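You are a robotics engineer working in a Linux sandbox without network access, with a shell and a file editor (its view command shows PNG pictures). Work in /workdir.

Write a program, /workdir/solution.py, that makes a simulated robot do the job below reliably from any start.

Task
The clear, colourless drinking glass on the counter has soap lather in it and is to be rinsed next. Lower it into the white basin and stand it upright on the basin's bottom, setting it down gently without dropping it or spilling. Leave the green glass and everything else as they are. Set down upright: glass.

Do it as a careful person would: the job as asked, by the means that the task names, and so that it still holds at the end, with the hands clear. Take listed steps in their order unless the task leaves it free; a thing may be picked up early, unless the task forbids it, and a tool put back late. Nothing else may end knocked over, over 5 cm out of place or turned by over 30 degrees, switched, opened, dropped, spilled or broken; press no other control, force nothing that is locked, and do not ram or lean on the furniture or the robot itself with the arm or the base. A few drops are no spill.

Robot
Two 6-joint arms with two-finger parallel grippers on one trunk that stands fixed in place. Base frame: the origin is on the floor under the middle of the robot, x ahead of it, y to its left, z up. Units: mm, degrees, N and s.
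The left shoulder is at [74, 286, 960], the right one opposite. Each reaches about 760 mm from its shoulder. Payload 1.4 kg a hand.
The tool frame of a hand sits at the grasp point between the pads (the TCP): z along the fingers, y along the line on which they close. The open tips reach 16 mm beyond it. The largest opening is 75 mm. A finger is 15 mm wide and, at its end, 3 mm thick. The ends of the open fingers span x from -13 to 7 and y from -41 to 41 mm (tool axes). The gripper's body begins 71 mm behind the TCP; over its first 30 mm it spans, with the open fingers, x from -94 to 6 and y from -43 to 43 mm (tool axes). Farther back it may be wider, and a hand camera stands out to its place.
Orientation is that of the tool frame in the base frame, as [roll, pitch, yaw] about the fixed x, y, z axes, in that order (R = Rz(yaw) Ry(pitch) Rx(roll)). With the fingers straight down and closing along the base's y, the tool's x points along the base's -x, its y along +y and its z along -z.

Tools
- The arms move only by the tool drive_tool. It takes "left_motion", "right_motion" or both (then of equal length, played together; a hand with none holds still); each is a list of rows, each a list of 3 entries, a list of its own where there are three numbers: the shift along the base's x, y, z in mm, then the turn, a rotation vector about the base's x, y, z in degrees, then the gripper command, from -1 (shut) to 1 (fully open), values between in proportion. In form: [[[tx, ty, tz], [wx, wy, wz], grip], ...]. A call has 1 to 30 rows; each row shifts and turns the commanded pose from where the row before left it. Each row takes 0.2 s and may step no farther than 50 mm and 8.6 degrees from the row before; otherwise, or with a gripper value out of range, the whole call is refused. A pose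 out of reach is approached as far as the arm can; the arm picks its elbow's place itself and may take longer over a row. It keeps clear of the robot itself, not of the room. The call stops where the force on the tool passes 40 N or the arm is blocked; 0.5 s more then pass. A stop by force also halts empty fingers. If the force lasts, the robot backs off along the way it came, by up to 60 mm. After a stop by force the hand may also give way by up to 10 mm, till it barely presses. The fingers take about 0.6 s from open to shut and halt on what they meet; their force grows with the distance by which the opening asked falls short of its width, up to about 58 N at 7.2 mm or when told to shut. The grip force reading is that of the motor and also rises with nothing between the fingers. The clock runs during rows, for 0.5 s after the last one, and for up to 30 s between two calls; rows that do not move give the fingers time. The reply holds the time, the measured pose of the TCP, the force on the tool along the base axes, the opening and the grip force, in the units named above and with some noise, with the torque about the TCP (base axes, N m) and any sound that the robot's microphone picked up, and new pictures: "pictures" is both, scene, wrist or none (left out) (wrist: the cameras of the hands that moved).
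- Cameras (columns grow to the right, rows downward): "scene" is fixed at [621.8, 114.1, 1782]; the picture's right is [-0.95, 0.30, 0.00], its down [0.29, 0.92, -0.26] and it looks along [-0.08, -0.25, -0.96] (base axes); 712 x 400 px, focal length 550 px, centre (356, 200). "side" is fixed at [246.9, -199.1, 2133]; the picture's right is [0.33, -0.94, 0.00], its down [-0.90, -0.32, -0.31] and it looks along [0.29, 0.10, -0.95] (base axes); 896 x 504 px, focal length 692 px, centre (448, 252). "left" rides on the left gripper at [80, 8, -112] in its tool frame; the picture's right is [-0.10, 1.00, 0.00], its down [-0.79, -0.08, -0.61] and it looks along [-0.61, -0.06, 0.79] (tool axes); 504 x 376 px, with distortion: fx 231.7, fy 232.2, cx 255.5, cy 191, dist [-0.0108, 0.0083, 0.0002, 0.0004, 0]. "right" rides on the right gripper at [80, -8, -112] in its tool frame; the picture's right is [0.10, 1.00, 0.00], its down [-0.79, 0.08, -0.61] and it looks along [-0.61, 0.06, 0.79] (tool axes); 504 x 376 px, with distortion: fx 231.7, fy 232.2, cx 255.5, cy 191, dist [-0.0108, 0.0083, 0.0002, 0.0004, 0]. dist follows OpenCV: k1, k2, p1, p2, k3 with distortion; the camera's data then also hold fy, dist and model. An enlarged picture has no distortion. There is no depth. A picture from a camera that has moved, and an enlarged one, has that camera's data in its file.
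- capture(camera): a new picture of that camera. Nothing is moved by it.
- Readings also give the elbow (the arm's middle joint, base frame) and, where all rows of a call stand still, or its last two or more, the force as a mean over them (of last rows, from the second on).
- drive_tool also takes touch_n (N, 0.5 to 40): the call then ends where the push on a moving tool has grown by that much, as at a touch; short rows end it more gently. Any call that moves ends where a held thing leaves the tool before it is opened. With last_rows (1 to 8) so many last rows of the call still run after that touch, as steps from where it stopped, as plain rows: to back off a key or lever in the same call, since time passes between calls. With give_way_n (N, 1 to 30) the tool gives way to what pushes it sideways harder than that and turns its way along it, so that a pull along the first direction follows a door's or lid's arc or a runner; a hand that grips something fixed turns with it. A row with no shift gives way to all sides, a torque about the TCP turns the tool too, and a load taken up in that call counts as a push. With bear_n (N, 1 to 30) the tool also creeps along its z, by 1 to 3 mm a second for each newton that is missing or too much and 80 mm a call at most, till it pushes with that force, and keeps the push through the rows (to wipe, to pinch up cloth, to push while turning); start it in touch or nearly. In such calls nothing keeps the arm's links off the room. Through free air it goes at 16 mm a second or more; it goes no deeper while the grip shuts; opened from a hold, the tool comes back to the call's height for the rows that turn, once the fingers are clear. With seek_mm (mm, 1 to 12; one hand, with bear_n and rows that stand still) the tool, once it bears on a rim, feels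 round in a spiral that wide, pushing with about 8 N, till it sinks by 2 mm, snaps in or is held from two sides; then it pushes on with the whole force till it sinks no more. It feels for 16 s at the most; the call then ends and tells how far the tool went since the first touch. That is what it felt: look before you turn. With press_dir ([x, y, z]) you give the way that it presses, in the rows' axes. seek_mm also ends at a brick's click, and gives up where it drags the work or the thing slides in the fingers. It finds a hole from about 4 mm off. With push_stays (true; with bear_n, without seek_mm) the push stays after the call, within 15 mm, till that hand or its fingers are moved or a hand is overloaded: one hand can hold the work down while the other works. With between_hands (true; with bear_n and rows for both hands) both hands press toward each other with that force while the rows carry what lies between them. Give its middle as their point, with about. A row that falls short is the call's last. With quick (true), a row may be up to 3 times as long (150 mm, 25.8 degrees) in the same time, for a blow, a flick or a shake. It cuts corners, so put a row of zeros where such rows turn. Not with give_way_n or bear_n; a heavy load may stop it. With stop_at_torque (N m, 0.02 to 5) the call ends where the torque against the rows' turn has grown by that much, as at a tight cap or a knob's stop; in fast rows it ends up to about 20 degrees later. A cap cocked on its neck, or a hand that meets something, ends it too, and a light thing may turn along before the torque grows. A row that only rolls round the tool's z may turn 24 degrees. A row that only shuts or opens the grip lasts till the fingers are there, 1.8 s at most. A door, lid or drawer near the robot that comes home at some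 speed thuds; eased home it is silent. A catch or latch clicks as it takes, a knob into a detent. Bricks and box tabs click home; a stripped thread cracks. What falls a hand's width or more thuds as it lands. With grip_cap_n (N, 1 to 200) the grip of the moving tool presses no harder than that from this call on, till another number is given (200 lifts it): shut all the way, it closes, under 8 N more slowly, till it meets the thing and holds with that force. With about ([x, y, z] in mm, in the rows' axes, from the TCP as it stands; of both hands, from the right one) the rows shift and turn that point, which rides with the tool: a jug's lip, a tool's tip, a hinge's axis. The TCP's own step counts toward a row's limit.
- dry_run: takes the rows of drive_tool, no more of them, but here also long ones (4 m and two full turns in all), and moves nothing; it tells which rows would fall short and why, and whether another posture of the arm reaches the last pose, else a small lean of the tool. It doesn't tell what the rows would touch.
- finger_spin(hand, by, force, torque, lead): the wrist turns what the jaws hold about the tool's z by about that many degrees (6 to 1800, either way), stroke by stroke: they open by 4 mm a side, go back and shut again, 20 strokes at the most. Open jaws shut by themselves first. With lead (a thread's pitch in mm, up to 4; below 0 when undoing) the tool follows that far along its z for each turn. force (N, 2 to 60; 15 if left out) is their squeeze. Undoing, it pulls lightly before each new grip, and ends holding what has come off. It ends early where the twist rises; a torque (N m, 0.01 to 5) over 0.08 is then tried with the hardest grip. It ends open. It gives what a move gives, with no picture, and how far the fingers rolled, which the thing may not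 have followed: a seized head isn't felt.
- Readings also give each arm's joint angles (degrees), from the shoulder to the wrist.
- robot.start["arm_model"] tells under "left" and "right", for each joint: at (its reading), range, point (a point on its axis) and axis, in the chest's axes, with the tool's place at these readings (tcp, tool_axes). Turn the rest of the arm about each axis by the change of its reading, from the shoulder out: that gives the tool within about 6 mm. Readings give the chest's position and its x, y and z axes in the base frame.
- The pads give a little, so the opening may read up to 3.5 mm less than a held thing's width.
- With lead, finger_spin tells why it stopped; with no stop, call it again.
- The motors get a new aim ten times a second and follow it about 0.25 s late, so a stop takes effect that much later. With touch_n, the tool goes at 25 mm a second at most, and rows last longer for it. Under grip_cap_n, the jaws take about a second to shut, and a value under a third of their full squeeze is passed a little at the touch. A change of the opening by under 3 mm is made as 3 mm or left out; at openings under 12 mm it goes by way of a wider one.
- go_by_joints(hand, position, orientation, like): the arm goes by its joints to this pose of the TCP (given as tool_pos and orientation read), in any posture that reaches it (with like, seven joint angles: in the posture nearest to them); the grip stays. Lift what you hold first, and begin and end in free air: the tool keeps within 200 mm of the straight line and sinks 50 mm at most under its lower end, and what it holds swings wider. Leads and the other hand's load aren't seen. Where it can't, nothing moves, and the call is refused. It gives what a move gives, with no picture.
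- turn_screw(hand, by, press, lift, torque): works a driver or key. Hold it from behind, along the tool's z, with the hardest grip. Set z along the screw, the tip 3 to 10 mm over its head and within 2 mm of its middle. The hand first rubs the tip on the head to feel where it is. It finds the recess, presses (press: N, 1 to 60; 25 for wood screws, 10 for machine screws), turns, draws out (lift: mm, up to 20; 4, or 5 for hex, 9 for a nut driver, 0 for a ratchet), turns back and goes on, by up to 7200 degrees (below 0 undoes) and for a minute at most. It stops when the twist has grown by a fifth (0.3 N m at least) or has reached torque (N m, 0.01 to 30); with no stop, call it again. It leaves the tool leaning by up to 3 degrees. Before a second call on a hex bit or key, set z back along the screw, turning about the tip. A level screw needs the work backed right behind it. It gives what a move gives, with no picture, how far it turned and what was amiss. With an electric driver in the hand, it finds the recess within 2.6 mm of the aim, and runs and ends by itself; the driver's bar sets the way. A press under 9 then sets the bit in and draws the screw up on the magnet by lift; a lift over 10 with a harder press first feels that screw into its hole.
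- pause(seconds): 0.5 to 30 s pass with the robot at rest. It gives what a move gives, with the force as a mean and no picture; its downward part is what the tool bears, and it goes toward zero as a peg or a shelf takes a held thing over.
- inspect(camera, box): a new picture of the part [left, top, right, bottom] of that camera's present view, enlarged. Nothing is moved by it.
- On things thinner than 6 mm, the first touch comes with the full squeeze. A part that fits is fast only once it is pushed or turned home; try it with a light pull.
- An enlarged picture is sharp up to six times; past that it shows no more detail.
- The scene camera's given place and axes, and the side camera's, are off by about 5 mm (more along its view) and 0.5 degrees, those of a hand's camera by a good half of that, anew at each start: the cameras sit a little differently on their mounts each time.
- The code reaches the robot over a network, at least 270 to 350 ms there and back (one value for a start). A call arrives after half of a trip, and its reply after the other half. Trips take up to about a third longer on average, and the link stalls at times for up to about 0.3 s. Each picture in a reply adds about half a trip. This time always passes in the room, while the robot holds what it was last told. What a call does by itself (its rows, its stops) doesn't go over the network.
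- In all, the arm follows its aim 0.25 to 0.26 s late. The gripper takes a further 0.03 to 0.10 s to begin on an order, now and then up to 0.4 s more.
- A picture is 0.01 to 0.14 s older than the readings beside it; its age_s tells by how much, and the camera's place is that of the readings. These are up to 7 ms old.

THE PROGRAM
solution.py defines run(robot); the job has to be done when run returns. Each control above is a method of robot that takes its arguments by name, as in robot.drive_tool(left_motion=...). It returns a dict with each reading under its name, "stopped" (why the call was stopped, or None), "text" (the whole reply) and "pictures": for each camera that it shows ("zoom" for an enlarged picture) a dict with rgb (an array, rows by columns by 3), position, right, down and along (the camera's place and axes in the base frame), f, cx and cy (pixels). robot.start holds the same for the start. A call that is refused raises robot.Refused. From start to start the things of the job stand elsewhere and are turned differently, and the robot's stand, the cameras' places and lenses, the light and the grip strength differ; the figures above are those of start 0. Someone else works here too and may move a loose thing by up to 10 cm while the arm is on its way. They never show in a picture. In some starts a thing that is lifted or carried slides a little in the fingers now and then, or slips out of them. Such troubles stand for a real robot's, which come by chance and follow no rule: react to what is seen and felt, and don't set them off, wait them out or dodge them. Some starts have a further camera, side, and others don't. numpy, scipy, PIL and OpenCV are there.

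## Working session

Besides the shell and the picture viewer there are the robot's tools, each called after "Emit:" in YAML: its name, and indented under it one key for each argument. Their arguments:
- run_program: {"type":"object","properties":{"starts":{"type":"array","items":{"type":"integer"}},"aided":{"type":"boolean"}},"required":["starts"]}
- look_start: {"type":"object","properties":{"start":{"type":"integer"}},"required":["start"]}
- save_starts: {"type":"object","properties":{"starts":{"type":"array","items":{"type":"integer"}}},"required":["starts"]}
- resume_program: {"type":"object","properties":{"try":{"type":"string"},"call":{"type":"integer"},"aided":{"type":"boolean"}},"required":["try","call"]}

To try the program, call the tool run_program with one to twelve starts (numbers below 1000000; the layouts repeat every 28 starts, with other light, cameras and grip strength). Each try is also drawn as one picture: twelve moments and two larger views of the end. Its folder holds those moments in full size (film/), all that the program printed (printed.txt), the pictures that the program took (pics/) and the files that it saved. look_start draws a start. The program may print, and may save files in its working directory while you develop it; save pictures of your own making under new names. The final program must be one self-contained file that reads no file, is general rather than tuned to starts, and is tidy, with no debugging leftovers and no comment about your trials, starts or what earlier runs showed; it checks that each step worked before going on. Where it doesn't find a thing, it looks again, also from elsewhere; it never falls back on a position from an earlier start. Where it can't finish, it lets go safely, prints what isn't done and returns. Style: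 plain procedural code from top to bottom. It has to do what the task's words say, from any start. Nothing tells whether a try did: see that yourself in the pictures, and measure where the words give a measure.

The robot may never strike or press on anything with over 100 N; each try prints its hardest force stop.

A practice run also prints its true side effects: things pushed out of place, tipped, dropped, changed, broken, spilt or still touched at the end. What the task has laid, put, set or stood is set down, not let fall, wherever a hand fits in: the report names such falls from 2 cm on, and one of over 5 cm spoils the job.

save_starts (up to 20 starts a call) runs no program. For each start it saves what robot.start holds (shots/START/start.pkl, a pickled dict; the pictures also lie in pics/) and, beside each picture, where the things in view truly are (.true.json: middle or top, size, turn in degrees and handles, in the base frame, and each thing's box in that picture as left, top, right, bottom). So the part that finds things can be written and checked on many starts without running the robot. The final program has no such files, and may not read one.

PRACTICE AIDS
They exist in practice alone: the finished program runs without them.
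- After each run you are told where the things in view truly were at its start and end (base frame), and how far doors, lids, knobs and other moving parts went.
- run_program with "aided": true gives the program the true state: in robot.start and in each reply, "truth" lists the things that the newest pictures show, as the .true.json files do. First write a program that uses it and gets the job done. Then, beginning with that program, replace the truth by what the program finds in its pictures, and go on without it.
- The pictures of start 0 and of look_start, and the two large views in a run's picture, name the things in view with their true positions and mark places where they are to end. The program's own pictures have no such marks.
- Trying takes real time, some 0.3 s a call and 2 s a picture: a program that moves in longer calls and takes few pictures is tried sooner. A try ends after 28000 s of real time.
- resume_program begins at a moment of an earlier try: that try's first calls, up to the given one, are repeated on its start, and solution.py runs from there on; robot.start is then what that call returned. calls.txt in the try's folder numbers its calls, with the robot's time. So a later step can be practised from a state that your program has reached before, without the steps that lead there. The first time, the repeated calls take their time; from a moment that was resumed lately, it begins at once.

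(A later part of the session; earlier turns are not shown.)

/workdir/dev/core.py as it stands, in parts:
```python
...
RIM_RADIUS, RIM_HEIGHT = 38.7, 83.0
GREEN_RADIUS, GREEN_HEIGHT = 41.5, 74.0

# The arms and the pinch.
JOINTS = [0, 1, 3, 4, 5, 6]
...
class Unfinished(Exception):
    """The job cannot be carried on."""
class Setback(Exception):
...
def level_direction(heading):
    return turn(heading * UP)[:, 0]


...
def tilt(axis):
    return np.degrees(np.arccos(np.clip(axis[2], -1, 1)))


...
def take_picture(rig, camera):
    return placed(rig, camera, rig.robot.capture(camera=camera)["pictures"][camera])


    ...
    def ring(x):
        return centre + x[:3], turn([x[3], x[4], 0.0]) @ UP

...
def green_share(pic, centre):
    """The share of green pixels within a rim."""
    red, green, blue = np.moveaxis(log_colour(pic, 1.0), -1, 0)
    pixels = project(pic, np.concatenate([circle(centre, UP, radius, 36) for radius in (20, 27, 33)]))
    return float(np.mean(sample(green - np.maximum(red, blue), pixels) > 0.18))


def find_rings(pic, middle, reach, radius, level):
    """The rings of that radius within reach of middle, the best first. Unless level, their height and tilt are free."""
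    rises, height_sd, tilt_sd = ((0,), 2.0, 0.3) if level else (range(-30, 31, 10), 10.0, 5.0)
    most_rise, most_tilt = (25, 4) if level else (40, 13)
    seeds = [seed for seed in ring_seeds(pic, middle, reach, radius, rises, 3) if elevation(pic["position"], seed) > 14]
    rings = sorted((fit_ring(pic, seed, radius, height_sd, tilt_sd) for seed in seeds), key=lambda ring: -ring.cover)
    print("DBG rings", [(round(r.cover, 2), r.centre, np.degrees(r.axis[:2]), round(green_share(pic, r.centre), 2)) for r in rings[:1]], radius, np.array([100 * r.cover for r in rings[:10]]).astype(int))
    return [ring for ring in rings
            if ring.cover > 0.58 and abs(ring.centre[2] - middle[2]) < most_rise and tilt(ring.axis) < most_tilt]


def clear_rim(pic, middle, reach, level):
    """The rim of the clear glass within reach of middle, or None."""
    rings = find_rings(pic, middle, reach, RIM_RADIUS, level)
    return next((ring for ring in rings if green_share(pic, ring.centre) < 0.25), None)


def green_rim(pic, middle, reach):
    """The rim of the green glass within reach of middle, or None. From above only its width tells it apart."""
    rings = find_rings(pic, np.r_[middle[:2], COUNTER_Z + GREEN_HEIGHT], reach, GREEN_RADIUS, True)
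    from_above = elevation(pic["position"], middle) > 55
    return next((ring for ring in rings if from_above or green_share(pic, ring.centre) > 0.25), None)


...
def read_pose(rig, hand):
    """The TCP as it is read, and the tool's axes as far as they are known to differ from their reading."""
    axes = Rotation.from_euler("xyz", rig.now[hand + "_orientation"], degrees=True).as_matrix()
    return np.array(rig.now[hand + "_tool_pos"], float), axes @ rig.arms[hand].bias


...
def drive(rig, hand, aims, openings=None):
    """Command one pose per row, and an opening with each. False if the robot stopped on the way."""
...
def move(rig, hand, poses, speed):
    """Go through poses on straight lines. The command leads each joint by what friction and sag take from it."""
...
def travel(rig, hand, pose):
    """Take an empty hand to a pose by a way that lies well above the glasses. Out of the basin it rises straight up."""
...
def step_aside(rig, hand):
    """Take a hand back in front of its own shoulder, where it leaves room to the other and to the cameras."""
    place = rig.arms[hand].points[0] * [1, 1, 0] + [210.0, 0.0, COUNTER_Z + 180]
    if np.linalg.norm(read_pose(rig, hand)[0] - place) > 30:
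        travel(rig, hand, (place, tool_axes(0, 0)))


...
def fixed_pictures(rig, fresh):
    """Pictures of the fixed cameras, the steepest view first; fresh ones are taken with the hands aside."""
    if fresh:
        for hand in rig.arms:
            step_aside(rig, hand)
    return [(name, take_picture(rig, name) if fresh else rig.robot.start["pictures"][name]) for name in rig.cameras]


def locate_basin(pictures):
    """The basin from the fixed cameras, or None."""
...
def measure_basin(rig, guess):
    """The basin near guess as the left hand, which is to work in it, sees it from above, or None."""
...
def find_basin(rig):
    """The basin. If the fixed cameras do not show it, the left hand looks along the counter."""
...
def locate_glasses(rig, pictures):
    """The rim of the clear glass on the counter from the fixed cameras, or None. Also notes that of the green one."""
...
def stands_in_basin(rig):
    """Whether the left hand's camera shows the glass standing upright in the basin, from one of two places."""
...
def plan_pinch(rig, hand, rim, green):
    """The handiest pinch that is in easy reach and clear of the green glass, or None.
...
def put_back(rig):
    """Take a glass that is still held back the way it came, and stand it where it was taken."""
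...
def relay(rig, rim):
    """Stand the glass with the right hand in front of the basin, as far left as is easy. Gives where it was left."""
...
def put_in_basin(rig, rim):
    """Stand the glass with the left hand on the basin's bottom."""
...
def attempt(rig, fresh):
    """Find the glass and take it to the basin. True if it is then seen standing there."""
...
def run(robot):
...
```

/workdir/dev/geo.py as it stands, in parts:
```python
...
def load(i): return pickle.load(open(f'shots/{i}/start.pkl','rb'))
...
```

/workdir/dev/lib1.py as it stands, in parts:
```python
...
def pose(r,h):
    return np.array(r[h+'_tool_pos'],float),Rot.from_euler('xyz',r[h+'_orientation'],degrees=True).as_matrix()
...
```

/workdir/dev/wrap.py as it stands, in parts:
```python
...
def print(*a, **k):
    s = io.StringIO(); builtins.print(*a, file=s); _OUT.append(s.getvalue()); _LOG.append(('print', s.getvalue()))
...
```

```bash
cd /workdir && sed -n 330,660p dev/core.py
```

```text
    return np.where(cv2.dilate(mask, np.ones((15, 15), np.uint8)) > 0, np.nan, white)


def fit_border(pic, white, tcp, basin, error):
    """Refine the basin's place and the hand's turn about its TCP. Gives both, and the share of the border seen."""
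    def border(x, inset):
        points, inward = basin_border(pic, basin + [x[0], x[1], 0.0])
        return project(pic, tcp + (points + inset * inward + x[2] * UP - tcp) @ turn(x[3:]))

    def misses(x):
        return ((border(x, 0.0) - found) * normals).sum(1)

    x = np.r_[0.0, 0.0, 0.0, turn_between(np.eye(3), error)]
    for width in (24, 16, 12, 6, 4):
        pixels = border(x, 0.0)
        normals = border(x, 5.0) - pixels
        normals /= np.linalg.norm(normals, axis=1, keepdims=True) + 1e-9
        steps = np.arange(-width - 3, width + 3.1, 0.5)
        profile = sample(white, pixels[:, None] + steps[:, None] * normals[:, None])
        rise = np.nan_to_num(profile[:, 12:] - profile[:, :-12] + profile[:, 8:-4] - profile[:, 4:-8])
        best = np.argmax(rise, 1)
        weight = np.clip(rise[np.arange(len(best)), best] / 0.15 - 0.5, 0, 1)
        found = pixels + steps[6:-6][best, None] * normals
        x = optimize.least_squares(lambda x: np.r_[weight * misses(x), x[2] / 4.0, x[3:] / 5.0],
                                   x, loss="cauchy", f_scale=width / 4).x
    return basin + [x[0], x[1], 0.0], turn(x[3:]), float(np.mean(weight * (np.abs(misses(x)) < 2)))


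def fit_basin_from_hand(pic, tcp, axes, guess):
    """The basin as this hand's readings place it, how the hand is turned beyond them, and the share of border seen."""
    white = mask_hand(whiteness(pic), pic, tcp, axes)
    near = np.arange(-72, 73, 12.0)
    fits = []
    for tip in turn([[x, y, 0.0] for x in (-4, 0, 4) for y in (-4, 0, 4)]):
        basin, _ = fit_basin(turned(pic, tcp, tip), white, guess[0] + near, guess[1] + near)
        swing = turn((guess[2] - basin[2]) * UP)
        basin = np.r_[(tcp + swing @ (basin * [1, 1, 0] - tcp))[:2], guess[2]]
        fits.append(fit_border(pic, white, tcp, basin, swing @ tip))
    print("DBG fits", [(f[0][:2] - guess[:2], turn_between(np.eye(3), f[1]), round(f[2], 2)) for f in fits])
    return max(fits, key=lambda fit: fit[2])


# ---------------------------------------------------------------- arms

def read_pose(rig, hand):
    """The TCP as it is read, and the tool's axes as far as they are known to differ from their reading."""
    axes = Rotation.from_euler("xyz", rig.now[hand + "_orientation"], degrees=True).as_matrix()
    return np.array(rig.now[hand + "_tool_pos"], float), axes @ rig.arms[hand].bias


def correct_hand(rig, hand, error):
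    """Take into account from now on that the hand was seen to be turned by error about its TCP."""
    arm, axes = rig.arms[hand], read_pose(rig, hand)[1]
    change = axes.T @ error @ axes
    arm.bias, arm.aim = arm.bias @ change, (arm.aim[0], arm.aim[1] @ change)


def other(hand):
    return "left" if hand == "right" else "right"


def read_joints(rig, hand):
    return np.array(rig.now[hand + "_joint angles"], float)[JOINTS]


def make_rig(robot):
    """All that is kept from call to call: the last readings, what was found, and each arm's model and command."""
    start = robot.start
    fixed = [name for name in ("scene", "side") if name in start["pictures"]]
    rig = SimpleNamespace(robot=robot, now=start, arms={}, basin=None, green=None, hold=None, regrips=0,
                          cameras=sorted(fixed, key=lambda name: start["pictures"][name]["along"][2]))
    chest, origin = np.array(start["chest axes"], float).T, np.array(start["chest position"], float)
    for hand in ("left", "right"):
        model = start["arm_model"][hand]
        axes = np.array(model["axis"], float)[JOINTS] @ chest.T
        rig.arms[hand] = SimpleNamespace(
            at=np.array(model["at"], float)[JOINTS], limits=np.array(model["range"], float)[JOINTS],
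            points=np.array(model["point"], float)[JOINTS] @ chest.T + origin,
            axes=axes / np.linalg.norm(axes, axis=1, keepdims=True),
            tcp=chest @ model["tcp"] + origin,
            tool=Rotation.from_matrix(chest @ np.array(model["tool_axes"], float).T).as_matrix(),
            opening=start[hand + "_grip_width"], bias=np.eye(3), sense=np.zeros(6), sag=np.zeros(6))
        rig.arms[hand].aim = read_pose(rig, hand)
    return rig


def forward(arm, joints):
    """The TCP and the tool's axes at these joint angles, and how they change with each joint."""
    rotation, shift, points, axes = np.eye(3), np.zeros(3), [], []
    for point, axis, step in zip(arm.points, arm.axes, turn(arm.axes * (joints - arm.at)[:, None])):
        points.append(rotation @ point + shift)
        axes.append(rotation @ axis)
        shift, rotation = shift + rotation @ (point - step @ point), rotation @ step
    tcp = rotation @ arm.tcp + shift
    return tcp, rotation @ arm.tool @ arm.bias, np.vstack([np.radians(np.cross(axes, tcp - points).T), 5 * np.transpose(axes)])


def inverse(arm, pose, joints, slack=0.5):
    """The joint angles for a pose, searched from the given ones, or None if they miss it by more than slack."""
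    low, high = (arm.limits + [3.0, -3.0]).T
    low[2] = LEAST_BEND
    for _ in range(20):
        tcp, axes, jacobian = forward(arm, joints)
        miss = np.r_[pose[0] - tcp, 5 * turn_between(axes, pose[1])]
        if np.linalg.norm(miss) < 0.1:
            break
        step = np.linalg.lstsq(jacobian, miss, rcond=1e-3)[0]
        free = ((joints > low) | (step > 0)) & ((joints < high) | (step < 0))
        step = np.linalg.lstsq(jacobian * free, miss, rcond=1e-3)[0]
        joints = np.clip(joints + step * min(1.0, 20 / (np.abs(step).max() + 1e-9)), low, high)
    return joints if np.linalg.norm(miss) < slack else None


def in_reach(arm, pose, bend):
    """Whether the arm gets to the pose with its elbow still bent by that much."""
    joints = inverse(arm, pose, arm.at)
    return joints is not None and joints[2] >= bend


def azimuth(arm, point):
    return np.degrees(np.arctan2(*(point - arm.points[0])[1::-1]))


def drive(rig, hand, aims, openings=None):
    """Command one pose per row, and an opening with each. False if the robot stopped on the way."""
    arm = rig.arms[hand]
    openings = openings or [arm.opening] * len(aims)
    for first in range(0, len(aims), 30):
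        rows = []
        for aim, opening in zip(aims[first:first + 30], openings[first:]):
            shift, twist = aim[0] - arm.aim[0], turn_between(arm.aim[1], aim[1])
            shift, twist = shift * 49 / max(49, np.linalg.norm(shift)), twist * 8.4 / max(8.4, np.linalg.norm(twist))
            rows.append([shift.tolist(), twist.tolist(), float(np.clip(opening / 37.5 - 1, -1, 1))])
            arm.aim, arm.opening = (arm.aim[0] + shift, turn(twist) @ arm.aim[1]), opening
        rig.now = rig.robot.drive_tool(**{hand + "_motion": rows}, pictures="none")
        if rig.now["stopped"]:
            arm.aim, arm.sense = read_pose(rig, hand), np.zeros(6)
            return False
    return True


def move(rig, hand, poses, speed):
    """Go through poses on straight lines. The command leads each joint by what friction and sag take from it."""
    arm = rig.arms[hand]
    last, joints, aims = read_pose(rig, hand), read_joints(rig, hand), []
    for pose in poses:
        shift, twist = pose[0] - last[0], turn_between(last[1], pose[1])
        count = int(np.ceil(max(np.linalg.norm(shift) / (0.2 * speed), np.linalg.norm(twist) / 4.0, 1.0)))
        for share in np.arange(1, count + 1) / count:
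            wanted = inverse(arm, (last[0] + share * shift, turn(share * twist) @ last[1]), joints, 12.0)
            if wanted is not None:
                arm.sense = np.clip(arm.sense + (wanted - joints) / 0.2, -1, 1)
                joints = wanted
                aims.append(forward(arm, joints + FRICTION_LAG * arm.sense + arm.sag)[:2])
        last = pose
    if wanted is None:
        raise Unfinished(f"the {hand} hand cannot reach {np.round(last[0])}")
    if not drive(rig, hand, aims + aims[-1:]):
        return False
    arm.sag = np.clip(arm.sag + 0.5 * np.clip(joints - read_joints(rig, hand), -1.5, 1.5), -3, 3)
    return True


def settle(rig, hand, pose, speed, tolerance):
    """Go to a pose and correct until the hand reads within the tolerance. False if it does not get there."""
    for _ in range(5):
        if not move(rig, hand, [pose], speed):
            return False
        miss = np.linalg.norm(read_pose(rig, hand)[0] - pose[0])
        if miss < tolerance:
            break
    return miss < tolerance + 3


def set_opening(rig, hand, opening, step=8.0):
    arm = rig.arms[hand]
    count = int(np.ceil(abs(opening - arm.opening) / step))
    openings = list(np.linspace(arm.opening, opening, count + 1)[1:]) + [opening] * 3
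    drive(rig, hand, [arm.aim] * len(openings), openings)


def entry_height(pose):
    """How far above a pose the hand has to be for its camera to pass over the counter."""
    return COUNTER_Z + CAMERA_RADIUS + 25 - (pose[0] + pose[1] @ CAMERA_BODY)[2]


def travel(rig, hand, pose):
    """Take an empty hand to a pose by a way that lies well above the glasses. Out of the basin it rises straight up."""
    def above(low):
        rise = COUNTER_Z + RIM_HEIGHT + 75 - low[0][2]
        return [(low[0] + rise * (UP - 0.6 * low[1][:, 2] * [1, 1, 0]), low[1])] if rise > 0 else []

    start = read_pose(rig, hand)
    if entry_height(start) > 5:
        start = raised(start, entry_height(start))
        settle(rig, hand, start, 60, 10.0)
    if not move(rig, hand, above(start) + above(pose) + [pose], 160):
        raise Setback(f"the {hand} hand was stopped on its way: {rig.now['stopped']}")


def step_aside(rig, hand):
    """Take a hand back in front of its own shoulder, where it leaves room to the other and to the cameras."""
    place = rig.arms[hand].points[0] * [1, 1, 0] + [210.0, 0.0, COUNTER_Z + 180]
    if np.linalg.norm(read_pose(rig, hand)[0] - place) > 30:
        travel(rig, hand, (place, tool_axes(0, 0)))


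def look_pose(arm, rim, heading, slope):
    """A pose from which the hand's camera looks down on the rim from some way off, or None."""
    for back in range(40, 300, 15):
        pose = rim - back * level_direction(heading) + 95 * UP, tool_axes(heading, min(slope, 42))
        if in_reach(arm, pose, 38):
            return pose
    return None


# ---------------------------------------------------------------- finding things

def fixed_pictures(rig, fresh):
    """Pictures of the fixed cameras, the steepest view first; fresh ones are taken with the hands aside."""
    if fresh:
        for hand in rig.arms:
            step_aside(rig, hand)
    return [(name, take_picture(rig, name) if fresh else rig.robot.start["pictures"][name]) for name in rig.cameras]


def locate_basin(pictures):
    """The basin from the fixed cameras, or None."""
    fits = []
    for _, pic in pictures:
        basin, contrast = fit_basin(pic, whiteness(pic), np.arange(400, 901, 12.0), np.arange(-400, 501, 12.0))
        if contrast > 0.28:
            fits.append((contrast * pic["along"][2] ** 2, basin))
    return max(fits, key=lambda fit: fit[0])[1] if fits else None


def measure_basin(rig, guess):
    """The basin near guess as the left hand, which is to work in it, sees it from above, or None."""
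    set_opening(rig, "left", 0.0, 25.0)
    for back in range(60, 300, 15):
        pose = from_basin(guess, -BASIN_HALF[0] - back, 0, COUNTER_Z + 180), tool_axes(guess[2], 20)
        if in_reach(rig.arms["left"], pose, 55):
            travel(rig, "left", pose)
            basin, error, share = fit_basin_from_hand(take_picture(rig, "left"), *read_pose(rig, "left"), guess)
            print("DBG basin", guess, basin, share)
            if share < 0.45:
                return None
            correct_hand(rig, "left", error)
            return basin
    return None


def find_basin(rig):
    """The basin. If the fixed cameras do not show it, the left hand looks along the counter."""
    for fresh in (False, True):
        guess = locate_basin(fixed_pictures(rig, fresh))
        basin = None if guess is None else measure_basin(rig, guess)
        if basin is not None:
            return basin
    if guess is not None:
        return guess
    for y in (0.0, 130.0, 260.0):
        basin = measure_basin(rig, np.array([680.0, y, 0.0]))
        if basin is not None:
            return basin
    raise Unfinished("the basin was not found")


def locate_glasses(rig, pictures):
    """The rim of the clear glass on the counter from the fixed cameras, or None. Also notes that of the green one."""
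    middle = np.array([rig.basin[0] - 60, -100.0, COUNTER_Z + RIM_HEIGHT])
    clear = green = None
    for camera, pic in pictures:
        for seed in ring_seeds(pic, middle, 450, RIM_RADIUS, (0,), 5):
            on_counter = -290 < to_basin(rig.basin, seed)[0] < 215 and not over_basin(rig.basin, seed)
            zoom = enlarge(rig, camera, pic, seed, 85) if on_counter and not (clear and green) else None
            if zoom is not None:
                clear = clear or clear_rim(zoom, seed, 15, True)
                green = green or green_rim(zoom, seed, 35)
    if green is not None:
        rig.green = green.centre
    return None if clear is None else clear.centre


def follow_green(rig):
    """Note where the green glass stands now, in case it has been moved."""
    for camera, pic in fixed_pictures(rig, False):
        zoom = None if rig.green is None else enlarge(rig, camera, pic, rig.green, 160)
        green = None if zoom is None else green_rim(zoom, rig.green, 110)
        if green is not None:
            rig.green = green.centre
            return


def see_glass(rig, hand, rim, reach):
    """The rim of the clear glass near rim in a new picture of this hand, or None.

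    The glass stands upright, so the tilt of its rim tells how the hand is turned beyond its reading."""
    ring = clear_rim(take_picture(rig, hand), rim, reach, False)
    if ring is None:
        return None
    tcp, error = read_pose(rig, hand)[0], turn(np.degrees(np.cross(ring.axis, UP)))
    correct_hand(rig, hand, error)
    print("DBG see", hand, "want", rim, "got", tcp + error @ (ring.centre - tcp))
    return tcp + error @ (ring.centre - tcp)


def search_by_hand(rig):
    """Look over the counter round the basin with the hands' cameras. Gives the rim of the clear glass, or None."""
    for hand, x, y in (("right", 10, -460), ("right", 10, -310), ("right", -150, -460), ("right", -150, -310),
                       ("right", FRONT_LANE, -130), ("left", FRONT_LANE, 50), ("left", -100, 320)):
        spot = from_basin(rig.basin, x, y, COUNTER_Z + RIM_HEIGHT)
        pose = look_pose(rig.arms[hand], spot + 20 * UP, azimuth(rig.arms[hand], spot), 35)
        if pose is not None:
            step_aside(rig, other(hand))
            travel(rig, hand, pose)
            seen = see_glass(rig, hand, spot, 110)
            if seen is not None:
                return seen
    return None


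def stands_in_basin(rig):
    """Whether the left hand's camera shows the glass standing upright in the basin, from one of two places."""
    for y, heading in ((55, -20), (0, 0)):
        middle = from_basin(rig.basin, 0, y, COUNTER_Z - BASIN_DEPTH + RIM_HEIGHT)
        above = from_basin(rig.basin, -40, y, COUNTER_Z + RIM_HEIGHT)
        pose = look_pose(rig.arms["left"], above, rig.basin[2] + heading, 20)
        if pose is not None:
            travel(rig, "left", pose)
            zoom = enlarge(rig, "left", take_picture(rig, "left"), middle, 140)
```

```bash
cd /workdir && sed -n 660,1000p dev/core.py; cat dev/mk.sh dev/wrap.py
```

```text
            zoom = enlarge(rig, "left", take_picture(rig, "left"), middle, 140)
            if zoom is not None and clear_rim(zoom, middle, 90, False) is not None:
                return True
    return False


# ---------------------------------------------------------------- planning

def pinch_pose(rim, pinch):
    """The pose of a hand that pinches the wall on its left (side 1) or right (side -1).

    The flatter the fingers lie, the farther back they cross the rim, so the farther ahead they are set."""
    ahead = (2.0 + 0.3 * max(pinch.slope - 45, 0)) * level_direction(pinch.heading)
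    tcp = rim + pinch.side * PINCH_RADIUS * level_direction(pinch.heading + 90) + ahead - PINCH_DEPTH * UP
    return tcp, tool_axes(pinch.heading, pinch.slope, -pinch.side * WALL_TAPER)


def plan_basin(rig):
    """A place beside the drain, and the steepest pinch there that leaves room to the left hand's camera and elbow."""
    for least_room, bend, most_slope in ((26, 48, 57), (20, 44, 60), (16, 40, 63), (10, 32, 66)):
        for slope in range(42, most_slope + 1, 3):
            for x, y in ((10, 60), (18, 52)):
                rim = from_basin(rig.basin, x, y, COUNTER_Z - BASIN_DEPTH + RIM_HEIGHT)
                for heading in range(-72, -44, 2):
                    pinch = SimpleNamespace(heading=heading + rig.basin[2], slope=slope, side=-1)
                    pose = pinch_pose(rim, pinch)
                    camera = to_basin(rig.basin, pose[0] + pose[1] @ CAMERA_BODY)
                    room = np.min(BASIN_HALF - [0, 17] - np.abs(camera)) - CAMERA_RADIUS
                    if room > least_room and in_reach(rig.arms["left"], raised(pose, entry_height(pose)), bend):
                        print("DBG plan", x, y, pinch, room, bend)
                        return rim, pinch
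    raise Unfinished("the left hand cannot reach the basin's bottom")


def room_beside_green(pose, side, green):
    """How far the outer finger, the camera and the gripper's body stay from the green glass."""
    if green is None:
        return np.inf
    parts = [[0, side * 26, 16], [7, side * 34, -20], [7, side * 50, -55], CAMERA_BODY + [CAMERA_RADIUS, 0, 0]]
    points = pose[0] + np.array(parts) @ pose[1].T
    return np.min(np.hypot(np.maximum(level_distance(points, green) - GREEN_RADIUS - 2, 0),
                           np.maximum(points[:, 2] - green[2], 0)))


def plan_pinch(rig, hand, rim, green):
    """The handiest pinch that is in easy reach and clear of the green glass, or None.

    The left hand has to take the glass as it will hold it in the basin."""
    arm = rig.arms[hand]
    if hand == "left":
        final = plan_basin(rig)[1]
        heading, slopes, sides = final.heading + 15, [final.slope], [final.side]
    else:
        heading, slopes, sides = azimuth(arm, rim), range(42, 67, 3), (1, -1)
    options = [(abs(swing) + 2 * k + 40 * j, SimpleNamespace(heading=heading + swing, slope=slope, side=side))
               for swing in range(-45, 46, 15) for k, slope in enumerate(slopes) for j, side in enumerate(sides)]
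    for room, bend in ((18, 38), (8, 30)):
        for _, pinch in sorted(options, key=lambda option: option[0]):
            pose = pinch_pose(rim, pinch)
            if room_beside_green(pose, pinch.side, green) > room and in_reach(arm, raised(pose, HOVER), bend):
                print("DBG pinch", hand, pinch)
                return pinch
    return None


def plan_route(rig, start, goal):
    """Corners of a way over the counter, round the green glass and the basin's corner, and the lift it needs."""
    x0, y0 = to_basin(rig.basin, start)
    corner = from_basin(rig.basin, FRONT_LANE, max(y0, -BASIN_HALF[1] - 10), start[2])
    for x in np.arange(max(x0, FRONT_LANE), FRONT_LANE - 1, -20.0):
        route = [from_basin(rig.basin, x, y0, start[2]), corner, goal]
        line = np.concatenate([np.linspace(a, b, 30) for a, b in zip([start] + route, route)])
        if rig.green is None or level_distance(line, rig.green).min() > min(115, level_distance(start, rig.green) - 1):
            return route, CARRY_LIFT
    return [corner, goal], GREEN_HEIGHT + 25


# ---------------------------------------------------------------- handling the glass

def read_opening(rig, hand):
    return rig.now[hand + "_grip_width"]


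def has_glass(rig, hand):
    return 1.0 < read_opening(rig, hand) < 18


def close_in(rig, hand, rim):
    """Bring the open hand over the glass, guided by its camera. Gives the rim as seen by it, and the pinch."""
    pinch = plan_pinch(rig, hand, rim, rig.green)
    look = None if pinch is None else look_pose(rig.arms[hand], rim, pinch.heading, pinch.slope - 5)
    if look is None:
        raise Unfinished("no hand can take hold of the glass where it stands")
    set_opening(rig, hand, ENTRY_OPENING, 25.0)
    for _ in range(2):
        travel(rig, hand, look)
        follow_green(rig)
        seen = see_glass(rig, hand, rim, 60)
        if seen is None or level_distance(seen, rim) > 30:
            raise Setback("the glass is not where it was")
        pinch = plan_pinch(rig, hand, seen, None if rig.green is None else rig.green + seen - rim)
        if pinch is None:
            raise Setback("the glass is hard to reach")
        hover = raised(pinch_pose(seen, pinch), HOVER)
        settle(rig, hand, hover, 80, 6.0)
        if elevation(hover[0] + hover[1] @ CAMERA_BODY, seen) < 19:
            break
        near = clear_rim(take_picture(rig, hand), seen, 25, False)
        if near is not None and np.linalg.norm(near.centre - seen) < 12:
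            return (seen + near.centre) / 2, pinch
    return seen, pinch


def take_glass(rig, hand, rim):
    """Pinch the wall of the glass, and once more a little deeper if the pinch is shallow."""
    step_aside(rig, other(hand))
    rim, pinch = close_in(rig, hand, rim)
    settle(rig, hand, raised(pinch_pose(rim, pinch), 28), 40, 6.0)
    for deeper in (0.0, 6.0):
        pose = pinch_pose(rim - deeper * UP, pinch)
        if not settle(rig, hand, pose, 30, 3.5):
            break
        set_opening(rig, hand, 0.0)
        if not has_glass(rig, hand):
            break
        if deeper or read_opening(rig, hand) > FIRM_OPENING:
            rig.hold = SimpleNamespace(hand=hand, pinch=pinch, rim=rim - deeper * UP, sag=rig.arms[hand].sag,
                                       trail=[(read_pose(rig, hand)[0], pose[1])], opening=read_opening(rig, hand))
            return rig.hold
        set_opening(rig, hand, ENTRY_OPENING)
    let_go(rig, hand)
    raise Setback("the fingers missed the wall of the glass")


def held_pose(hold, rim, heading):
    """The pose that holds the glass upright with its rim at the given place."""
    spin = turn((heading - hold.pinch.heading) * UP)
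    tcp, axes = hold.trail[0]
    return rim + spin @ (tcp - hold.rim), spin @ axes


def check_hold(rig):
    hand = rig.hold.hand
    if not has_glass(rig, hand):
        rig.hold = None
        raise Setback("the glass slipped out of the fingers")
    if rig.now["stopped"]:
        raise Setback(f"the {hand} hand was stopped with the glass: {rig.now['stopped']}")


def carry(rig, pose, speed, tolerance=None):
    """Take the held glass to a pose, as closely as the tolerance asks, and check that it is still held."""
    if tolerance is None:
        move(rig, rig.hold.hand, [pose], speed)
    else:
        settle(rig, rig.hold.hand, pose, speed, tolerance)
    check_hold(rig)
    rig.hold.trail.append(pose)


def lower_to_rest(rig, pose):
    """Lower the glass in small steps until the hand follows no more. Gives how far above pose that is, or None.

    The joints' friction can halt the hand for a few steps too, so a halt that comes early has to last longer."""
    hand = rig.hold.hand
    arm = rig.arms[hand]
    places = [read_pose(rig, hand)[0] - pose[0]]
    while len(places) < 30 and places[-1][2] > -30:
        step = 0.6 * (places[0] - places[-1]) * [1, 1, 0] - 5 * UP
        drive(rig, hand, [(arm.aim[0] + share * step, arm.aim[1]) for share in (0.5, 1, 1)])
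        check_hold(rig)
        places.append(read_pose(rig, hand)[0] - pose[0])
        steps = int(np.clip(3 + places[-1][2] / 5, 3, 6))
        if len(places) > steps and places[-1 - steps][2] - places[-1][2] < steps:
            return places[-1][2]
    return None


def let_go(rig, hand):
    """Take the push off the hand, open it gently and draw it up out of the glass."""
    arm = rig.arms[hand]
    pose = read_pose(rig, hand)
    arm.sense = np.zeros(6)
    drive(rig, hand, [forward(arm, read_joints(rig, hand) + arm.sag)[:2]] * 2)
    set_opening(rig, hand, ENTRY_OPENING, 5.0)
    rig.hold = None
    move(rig, hand, [raised(pose, HOVER + 10)], 40)


def set_down(rig, pose):
    """Stand the held glass on what lies under it at about the given pose, and let go once it rests."""
    hold = rig.hold
    carry(rig, raised(pose, 46), 70, 6.0)
    carry(rig, raised(pose, 22), 35)
    height = lower_to_rest(rig, pose)
    print("DBG rest", height)
    if height is None or height > 25:
        raise Setback("the glass did not come to rest where it should")
    rig.arms[hold.hand].sag = hold.sag
    let_go(rig, hold.hand)


def put_back(rig):
    """Take a glass that is still held back the way it came, and stand it where it was taken."""
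    trail = rig.hold.trail
    while len(trail) > 1:
        move(rig, rig.hold.hand, [trail.pop()], 70)
        check_hold(rig)
    set_down(rig, trail[0])


def carry_to_front(rig, place, heading):
    """Lift the glass and take it low over the counter to a place in front of the basin."""
    hold = rig.hold
    route, lift = plan_route(rig, hold.rim, place)
    print("DBG route", route, lift)
    carry(rig, held_pose(hold, hold.rim + lift * UP, hold.pinch.heading), 50, 8.0)
    if read_opening(rig, hold.hand) < min(FIRM_OPENING, hold.opening - 1) and rig.regrips < 2:
        rig.regrips += 1
        raise Setback("the glass has slid down in the fingers")
    for before, point in zip([hold.rim] + route, route):
        if level_distance(before, point) > 30:
            carry(rig, held_pose(hold, point + lift * UP, heading(point)), 100)


def relay(rig, rim):
    """Stand the glass with the right hand in front of the basin, as far left as is easy. Gives where it was left."""
    arm = rig.arms["right"]
    hold = take_glass(rig, "right", rim)
    for y in range(75, -76, -15):
        place = from_basin(rig.basin, FRONT_LANE, y, hold.rim[2])
        pose = held_pose(hold, place, azimuth(arm, place))
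        if in_reach(arm, raised(pose, HOVER), 45):
            break
    carry_to_front(rig, place, lambda point: azimuth(arm, point))
    set_down(rig, pose)
    return np.r_[place[:2], COUNTER_Z + RIM_HEIGHT]


def put_in_basin(rig, rim):
    """Stand the glass with the left hand on the basin's bottom."""
    hold = take_glass(rig, "left", rim)
    goal, final = plan_basin(rig)
    y = to_basin(rig.basin, goal)[1]
    pose = held_pose(hold, np.r_[goal[:2], hold.rim[2] - BASIN_DEPTH], final.heading)
    carry_to_front(rig, from_basin(rig.basin, FRONT_LANE, y, hold.rim[2]), lambda point: hold.pinch.heading)
    carry(rig, held_pose(hold, from_basin(rig.basin, 70 - BASIN_HALF[0], y, hold.rim[2] + 25), final.heading), 100)
    carry(rig, raised(pose, entry_height(pinch_pose(goal, final))), 100, 10.0)
    set_down(rig, pose)


# ---------------------------------------------------------------- the job

def attempt(rig, fresh):
    """Find the glass and take it to the basin. True if it is then seen standing there."""
    if rig.hold is not None:
        put_back(rig)
    rim = locate_glasses(rig, fixed_pictures(rig, fresh))
    if rim is None and not fresh:
        return False
    if rim is None and stands_in_basin(rig):
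        return True
    if rim is None:
        rim = search_by_hand(rig)
    if rim is None:
        raise Unfinished("it is not seen standing on the counter or in the basin")
    if plan_pinch(rig, "left", rim, rig.green) is None:
        rim = relay(rig, rim)
    put_in_basin(rig, rim)
    return stands_in_basin(rig)


def do_job(rig):
    rig.basin = find_basin(rig)
    for count in range(8):
        try:
            if attempt(rig, fresh=count > 0):
                return
        except Setback as setback:
            print(f"Trying again: {setback}.")
    raise Unfinished("too many attempts went wrong")


def run(robot):
    rig = make_rig(robot)
    try:
        do_job(rig)
        print("The clear glass stands upright in the basin.")
    except (Unfinished, Setback, robot.Refused) as trouble:
        print(f"Not done: the clear glass is not known to stand in the basin, because {trouble}.")
    try:
        if rig.hold is not None:
            put_back(rig)
        for hand in rig.arms:
            step_aside(rig, hand)
    except (Unfinished, Setback, robot.Refused) as trouble:
        print(f"Not done: the hands are not clear, because {trouble}.")
#!/bin/bash
cd /workdir; (cat dev/core.py; [ -n "$2" ] && cat $2; cat dev/wrap.py; echo "NO_SIDE = ${1:-False}") > solution.py


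# ======== development wrapper ========
import pickle, builtins, io, traceback, time as _time
np.set_printoptions(precision=1, suppress=True, linewidth=250)
_LOG = []; _OUT = []
def print(*a, **k):
    s = io.StringIO(); builtins.print(*a, file=s); _OUT.append(s.getvalue()); _LOG.append(('print', s.getvalue()))
def _glass(r):
    return [(t['centre'], t['tilt'], t['foot_top_z'][0]) for t in r.get('truth') or [] if t['name'] == 'glass' and min(t['size'][:2]) < 82 and t['size'][2] > 78]
class _Spy:
    def __init__(s, robot):
        s.r = robot; s.start = robot.start; s.Refused = robot.Refused; s.n = 0
        if NO_SIDE:
            s.start = dict(robot.start); s.start['pictures'] = {k: v for k, v in robot.start['pictures'].items() if k != 'side'}
    def __getattr__(s, name):
        def f(**kw):
            r = getattr(s.r, name)(**kw); s.n += 1
            _LOG.append((name, kw, {k: v for k, v in r.items() if k != 'pictures'}))
            if name == 'drive_tool':
                h = 'left' if 'left_motion' in kw else 'right'
                who = '<'.join(f.name for f in traceback.extract_stack()[-3:-6:-1])
                print(s.n, f"t{r['clock']:.0f}", h[0], who, len(kw[h + '_motion']), np.array(r[h + '_tool_pos']), 'Fz', r[h + '_force'][2], 'w', r[h + '_grip_width'], 'el', r[h + '_joint angles'][3], _glass(r), r['stopped'] or '', 'REACH' if 'out of reach' in r['text'] else '', r.get('sound') or r.get('heard') or '')
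            else: print(s.n, name, kw.get('camera'), _glass(r))
            return r
        return f
_run = run
def run(robot):
    try: _run(_Spy(robot))
    except Exception: print(traceback.format_exc()); builtins.print(traceback.format_exc()[-400:])
    finally:
        open('trace.txt', 'w').write(''.join(_OUT)); pickle.dump(_LOG, open('log.pkl', 'wb'))
        builtins.print(''.join(l for l in _OUT if not l[0].isdigit() and not l.startswith('DBG'))[-400:])
```

```bash
cd /workdir && cp dev/core.py dev/core_v3.py && python3 - <<'EOF'
import re
p='dev/core.py'
s=open(p).read()
def rep(a,b,n=1):
    global s
    assert s.count(a)==n,(s.count(a),a)
    s=s.replace(a,b)

rep("""            if ring.cover > 0.58 and abs(ring.centre[2] - middle[2]) < most_rise and tilt(ring.axis) < most_tilt]""",
"""            if ring.cover > 0.45 and abs(ring.centre[2] - middle[2]) < most_rise and tilt(ring.axis) < most_tilt]""")
rep("""    return next((ring for ring in rings if green_share(pic, ring.centre) < 0.25), None)""",
"""    return next((ring for ring in rings if ring.cover > SURE_COVER and green_share(pic, ring.centre) < 0.25), None)""")
rep("""    return next((ring for ring in rings if from_above or green_share(pic, ring.centre) > 0.25), None)""",
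"""    return next((ring for ring in rings
                 if (from_above and ring.cover > SURE_COVER) or green_share(pic, ring.centre) > 0.25), None)""")
rep("""GREEN_RADIUS, GREEN_HEIGHT = 41.5, 74.0
""","""GREEN_RADIUS, GREEN_HEIGHT = 41.5, 74.0
SURE_COVER = 0.58  # the share of a rim that has to show as a line for it to count without a colour
""")
rep("""        rig.arms[hand].aim = read_pose(rig, hand)
    return rig""","""        rig.arms[hand].aim = rig.arms[hand].home = read_pose(rig, hand)
    return rig""")
rep('''def fixed_pictures(rig, fresh):
    """Pictures of the fixed cameras, the steepest view first; fresh ones are taken with the hands aside."""
    if fresh:
        for hand in rig.arms:
            step_aside(rig, hand)
    return [(name, take_picture(rig, name) if fresh else rig.robot.start["pictures"][name]) for name in rig.cameras]
''','''def first_pictures(rig):
    """The first pictures of the fixed cameras, the steepest view first."""
    return [(name, rig.robot.start["pictures"][name]) for name in rig.cameras]


def new_pictures(rig, aside):
    """New pictures of the fixed cameras, with the hands aside or else back where they began."""
    for hand in rig.arms:
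        step_aside(rig, hand)
    if not aside:
        for hand, arm in rig.arms.items():
            travel(rig, hand, arm.home)
    return [(name, take_picture(rig, name)) for name in rig.cameras]
''')
rep('''def find_basin(rig):
    """The basin. If the fixed cameras do not show it, the left hand looks along the counter."""
    for fresh in (False, True):
        guess = locate_basin(fixed_pictures(rig, fresh))
        basin = None if guess is None else measure_basin(rig, guess)
        if basin is not None:
            return basin
    if guess is not None:
        return guess
''','''def find_basin(rig, guess):
    """The basin near guess, or by a new look. If the fixed cameras do not show it, the left hand searches for it."""
    for again in (False, True):
        if again:
            guess = locate_basin(new_pictures(rig, True))
        basin = None if guess is None else measure_basin(rig, guess)
        if basin is not None:
            return basin
    if guess is not None:
        return guess
''')
rep("""    for camera, pic in fixed_pictures(rig, False):
        zoom = None if rig.green""","""    for camera, pic in first_pictures(rig):
        zoom = None if rig.green""")
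rep("""        pinch = plan_pinch(rig, hand, seen, None if rig.green is None else rig.green + seen - rim)
""","""        pinch = plan_pinch(rig, hand, seen, green_beside(rig, hand, rim, seen))
""")
rep('''def search_by_hand(rig):''','''def green_beside(rig, hand, rim, seen):
    """Where the green glass stands for a hand that has seen rim at seen, or None. If unknown, the hand looks for it."""
    if rig.green is None:
        green = green_rim(take_picture(rig, hand), seen, 200)
        rig.green = None if green is None else green.centre + rim - seen
    return None if rig.green is None else rig.green + seen - rim


def search_by_hand(rig):''')
i=s.index("def attempt(rig, fresh):"); j=s.index("def run(robot):")
s=s[:i]+'''def attempt(rig, rim):
    """Take the glass at rim to the basin, after a new look for it if rim is None. True if it is then seen there."""
    if rig.hold is not None:
        put_back(rig)
    for aside in (True, False):
        if rim is None:
            rim = locate_glasses(rig, new_pictures(rig, aside))
    if rim is None and stands_in_basin(rig):
        return True
    if rim is None:
        rim = search_by_hand(rig)
    if rim is None:
        raise Unfinished("it is not seen standing on the counter or in the basin")
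    if plan_pinch(rig, "left", rim, rig.green) is None:
        rim = relay(rig, rim)
    put_in_basin(rig, rim)
    return stands_in_basin(rig)


def do_job(rig):
    rig.basin = locate_basin(first_pictures(rig))
    rim = None if rig.basin is None else locate_glasses(rig, first_pictures(rig))
    rig.basin = find_basin(rig, rig.basin)
    for _ in range(8):
        try:
            if attempt(rig, rim):
                return
        except Setback as setback:
            print(f"Trying again: {setback}.")
        rim = None
    raise Unfinished("too many attempts went wrong")


'''+s[j:]
rep('''    for hand in ("left", "right"):
        model''','''    for hand in ("left", "right"):
        model''')
open(p,'w').write(s)
EOF
grep -n "fixed_pictures" dev/core.py; python3 -c "
import ast;ast.parse(open('/workdir/dev/core.py').read())"
python3 - <<'EOF'
import pickle,glob,numpy as np
np.set_printoptions(precision=0,suppress=True)
for k in range(28):
    st=pickle.load(open(f'/workdir/shots/{k}/start.pkl','rb'))
    print(k, np.array(st['left_tool_pos']), np.array(st['right_tool_pos']), np.array(st['left_orientation']), st['pictures']['scene']['position'].round() if hasattr(st['pictures']['scene']['position'],'round') else st['pictures']['scene']['position'], 'side' in st['pictures'])
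EOF
cat dev/tr.sh; cat dev/au.py
```

```text
0 [270.  46. 992.] [ 296. -152.  991.] [-180.    0.  180.] [ 622.  114. 1782.] True
1 [267.  60. 991.] [ 302. -252. 1026.] [180.   0. 180.] [ 422. -338. 1818.] True
2 [272.   4. 992.] [ 318. -235.  991.] [-180.   -0.  180.] [ 527.  -79. 1810.] True
3 [ 265.   68. 1025.] [ 323. -226.  991.] [-180.    1.  180.] [ 478.  660. 1296.] True
4 [266.  67. 991.] [ 306. -248.  991.] [180.   0. 180.] [ 520. -330. 1770.] True
5 [269.  53. 992.] [ 341. -251.  991.] [-180.    0.  180.] [ 217. -196. 1770.] True
6 [270.  46. 992.] [ 330. -215.  991.] [-180.    0.  180.] [ 143.  561. 1328.] True
7 [264.  76. 991.] [ 314. -238.  991.] [180.   0. 180.] [ 160. -181. 2132.] True
8 [267.  60. 991.] [ 313. -240. 1013.] [-180.    0.  180.] [ 391.  654. 1286.] True
9 [272.  34. 992.] [ 284. -176.  990.] [-180.    0.  180.] [  98. -153. 2090.] True
10 [268.  54. 991.] [ 312. -241.  991.] [180.   0. 180.] [ 679.  637. 1287.] True
11 [273.  35. 993.] [ 328. -218.  991.] [-179.    1.  180.] [ 843.  527. 1287.] True
12 [ 263.   72. 1027.] [ 289. -167.  991.] [-179.    0.  180.] [ 857.  563. 1274.] True
13 [271.  39. 991.] [ 287. -170.  991.] [180.   0. 180.] [ 428.  649. 1292.] True
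14 [270.  46. 991.] [ 329. -218.  991.] [-180.    0.  180.] [ 678. -331. 1730.] True
15 [270.  49. 992.] [ 290. -165.  991.] [-180.    0.  180.] [ 375.  638. 1324.] True
16 [271.  40. 992.] [ 334. -210.  991.] [180.   0. 180.] [ 579.  646. 1313.] True
17 [273.  24. 992.] [ 329. -215.  992.] [-180.    0.  180.] [ 144. -123. 1738.] True
18 [266.  57. 991.] [ 290. -164.  991.] [179.  -0. 180.] [ 545.  654. 1334.] True
19 [272.  28. 992.] [ 333. -210.  991.] [-180.    0.  180.] [ 556. -154. 1840.] True
20 [267.  63. 991.] [ 288. -168. 1015.] [180.   0. 180.] [ 477.  626. 1328.] True
21 [272.  30. 991.] [ 326. -268.  990.] [180.   0. 180.] [ 363.   73. 1776.] True
22 [ 268.   55. 1012.] [ 283. -176. 1012.] [180.   0. 180.] [ 142.  149. 2088.] True
23 [267.  60. 991.] [ 292. -161.  991.] [180.   0. 180.] [ 842.  563. 1331.] True
24 [268.  41. 992.] [ 316. -236.  991.] [179.  -0. 180.] [ 826.  591. 1334.] True
25 [265.  61. 992.] [ 317. -236.  991.] [-179.    0.  180.] [ 493.  643. 1315.] True
26 [269.  44. 991.] [ 310. -245.  991.] [179.  -0. 180.] [ 769. -175. 1779.] True
27 [273.  25. 992.] [ 326. -223.  991.] [-180.    1.  180.] [ 531. -199. 1827.] True
#!/bin/bash
# usage: tr.sh rundir-glob [all]
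for d in /workdir/runs/$1; do echo "== $d"; if [ -n "$2" ]; then cat $d/trace.txt; else grep -v '^[0-9]' $d/trace.txt; fi | sed 's/namespace//g; s/array//g; s/np.float64//g; s/<do_job//; s/<run//; s/\(\.[0-9][0-9]\)[0-9]*/\1/g; s/\.0\([],)]\)/\1/g; s/  */ /g; s/^DBG //' | cut -c1-190; done
import sys,glob,re,pickle,numpy as np
np.set_printoptions(precision=0,suppress=True,linewidth=220)
def glass(r):
    for t in r.get('truth') or []:
        if t['name']=='glass' and min(t['size'][:2])<82 and t['size'][2]>78: return t
for g in sys.argv[1:]:
  for d in sorted(glob.glob('/workdir/runs/'+g),key=lambda d:(d.split('/')[-1][:3],int(d.split('start')[-1]))):
    T=open(d+'/trace.txt').read().split('\n'); L=[l for l in pickle.load(open(d+'/log.pkl','rb')) if l[0]!='print']
    rows=[l for l in T if l and l[0].isdigit()]
    out=[]; hold=None
    for l,(name,kw,r) in zip(rows,L):
        if name!='drive_tool': continue
        h='left' if 'left_motion' in kw else 'right'; t=glass(r); w=r[h+'_grip_width']
        if 'set_opening<take_glass' in l: hold=dict(w=[w],dz=[],tilt=[],h=h)
        if hold is not None:
            if 'set_opening<let_go' in l:
                s=f"{h[0].upper()} w{hold['w'][0]:.1f}>{min(hold['w']):.1f}"
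                if t and hold['dz']: s+=f" dz{hold['dz'][0]:.0f}>{hold['dz'][-1]:.0f} t{max(hold['tilt'])} fall{hold['z']-t['centre'][2]:.0f} @{t['centre'][0]-bx[0]:.0f},{t['centre'][1]-bx[1]:.0f} t{t['tilt']}"
                out.append(s); hold=None
            else:
                hold['w'].append(w)
                if t: hold['dz'].append(r[h+'_tool_pos'][2]-t['centre'][2]); hold['tilt'].append(t['tilt']); hold['z']=t['centre'][2]
        for x in r.get('truth') or []:
            if x['name']=='basin': bx=x['centre']
        if r['stopped']: out.append('STOP '+str(r['stopped'])[:50])
    cov=[int(100*float(m.group(1))) if (m:=re.search(r'rings \[\((\d\.?\d*)',l)) else 0 for l in T if l.startswith('DBG rings')]
    rest=[l.split()[2][:4] for l in T if l.startswith('DBG rest')]
    sl=[re.search(r'slope=(\d+)',l).group(1) for l in T if l.startswith('DBG pinch')]
    bs=[l.split()[-1][:4] for l in T if l.startswith('DBG basin [')]
    msg=[l for l in T if l and not l[0].isdigit() and not l.startswith('DBG') and 'stands upright' not in l]
    print(d.split('/')[-1][4:].replace('start',''),'|',' | '.join(out),'| cov',*cov,'rest',*rest,'sl',*sl[1::3],'b',*bs,*msg)
```

```bash
cd /workdir && cat > dev/inj1.py <<'EOF'


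# ======== fault injection ========
_rng = None
_attempt = attempt; _carry = carry
_state = dict(n=0, dropped=set())
def attempt(rig, rim):
    global _rng
    _state['n'] += 1
    if _state['n'] == 1:
        _rng = np.random.default_rng(int(abs(rig.robot.start['left_tool_pos'][1]) * 1000))
        if rim is not None:
            off = level_direction(_rng.uniform(90, 270)) * _rng.uniform(40, 100)
            print("INJ offset", off); rim = rim + off
    return _attempt(rig, rim)
def carry(rig, pose, speed, tolerance=None):
    hand = rig.hold.hand
    if hand not in _state['dropped'] and len(rig.hold.trail) == 2 and speed == 100:
        _state['dropped'].add(hand)
        start = read_pose(rig, hand)
        share = _rng.uniform(0.1, 0.9) if hand == 'right' else 0.05
        move(rig, hand, [(start[0] + share * (pose[0] - start[0]), start[1])], speed)
        print("INJ drop", hand, share)
        drive(rig, hand, [rig.arms[hand].aim] * 4, [12, 12, 12, 0])
    return _carry(rig, pose, speed, tolerance)
EOF
dev/mk.sh True dev/inj1.py
```

```text
(no output)
```

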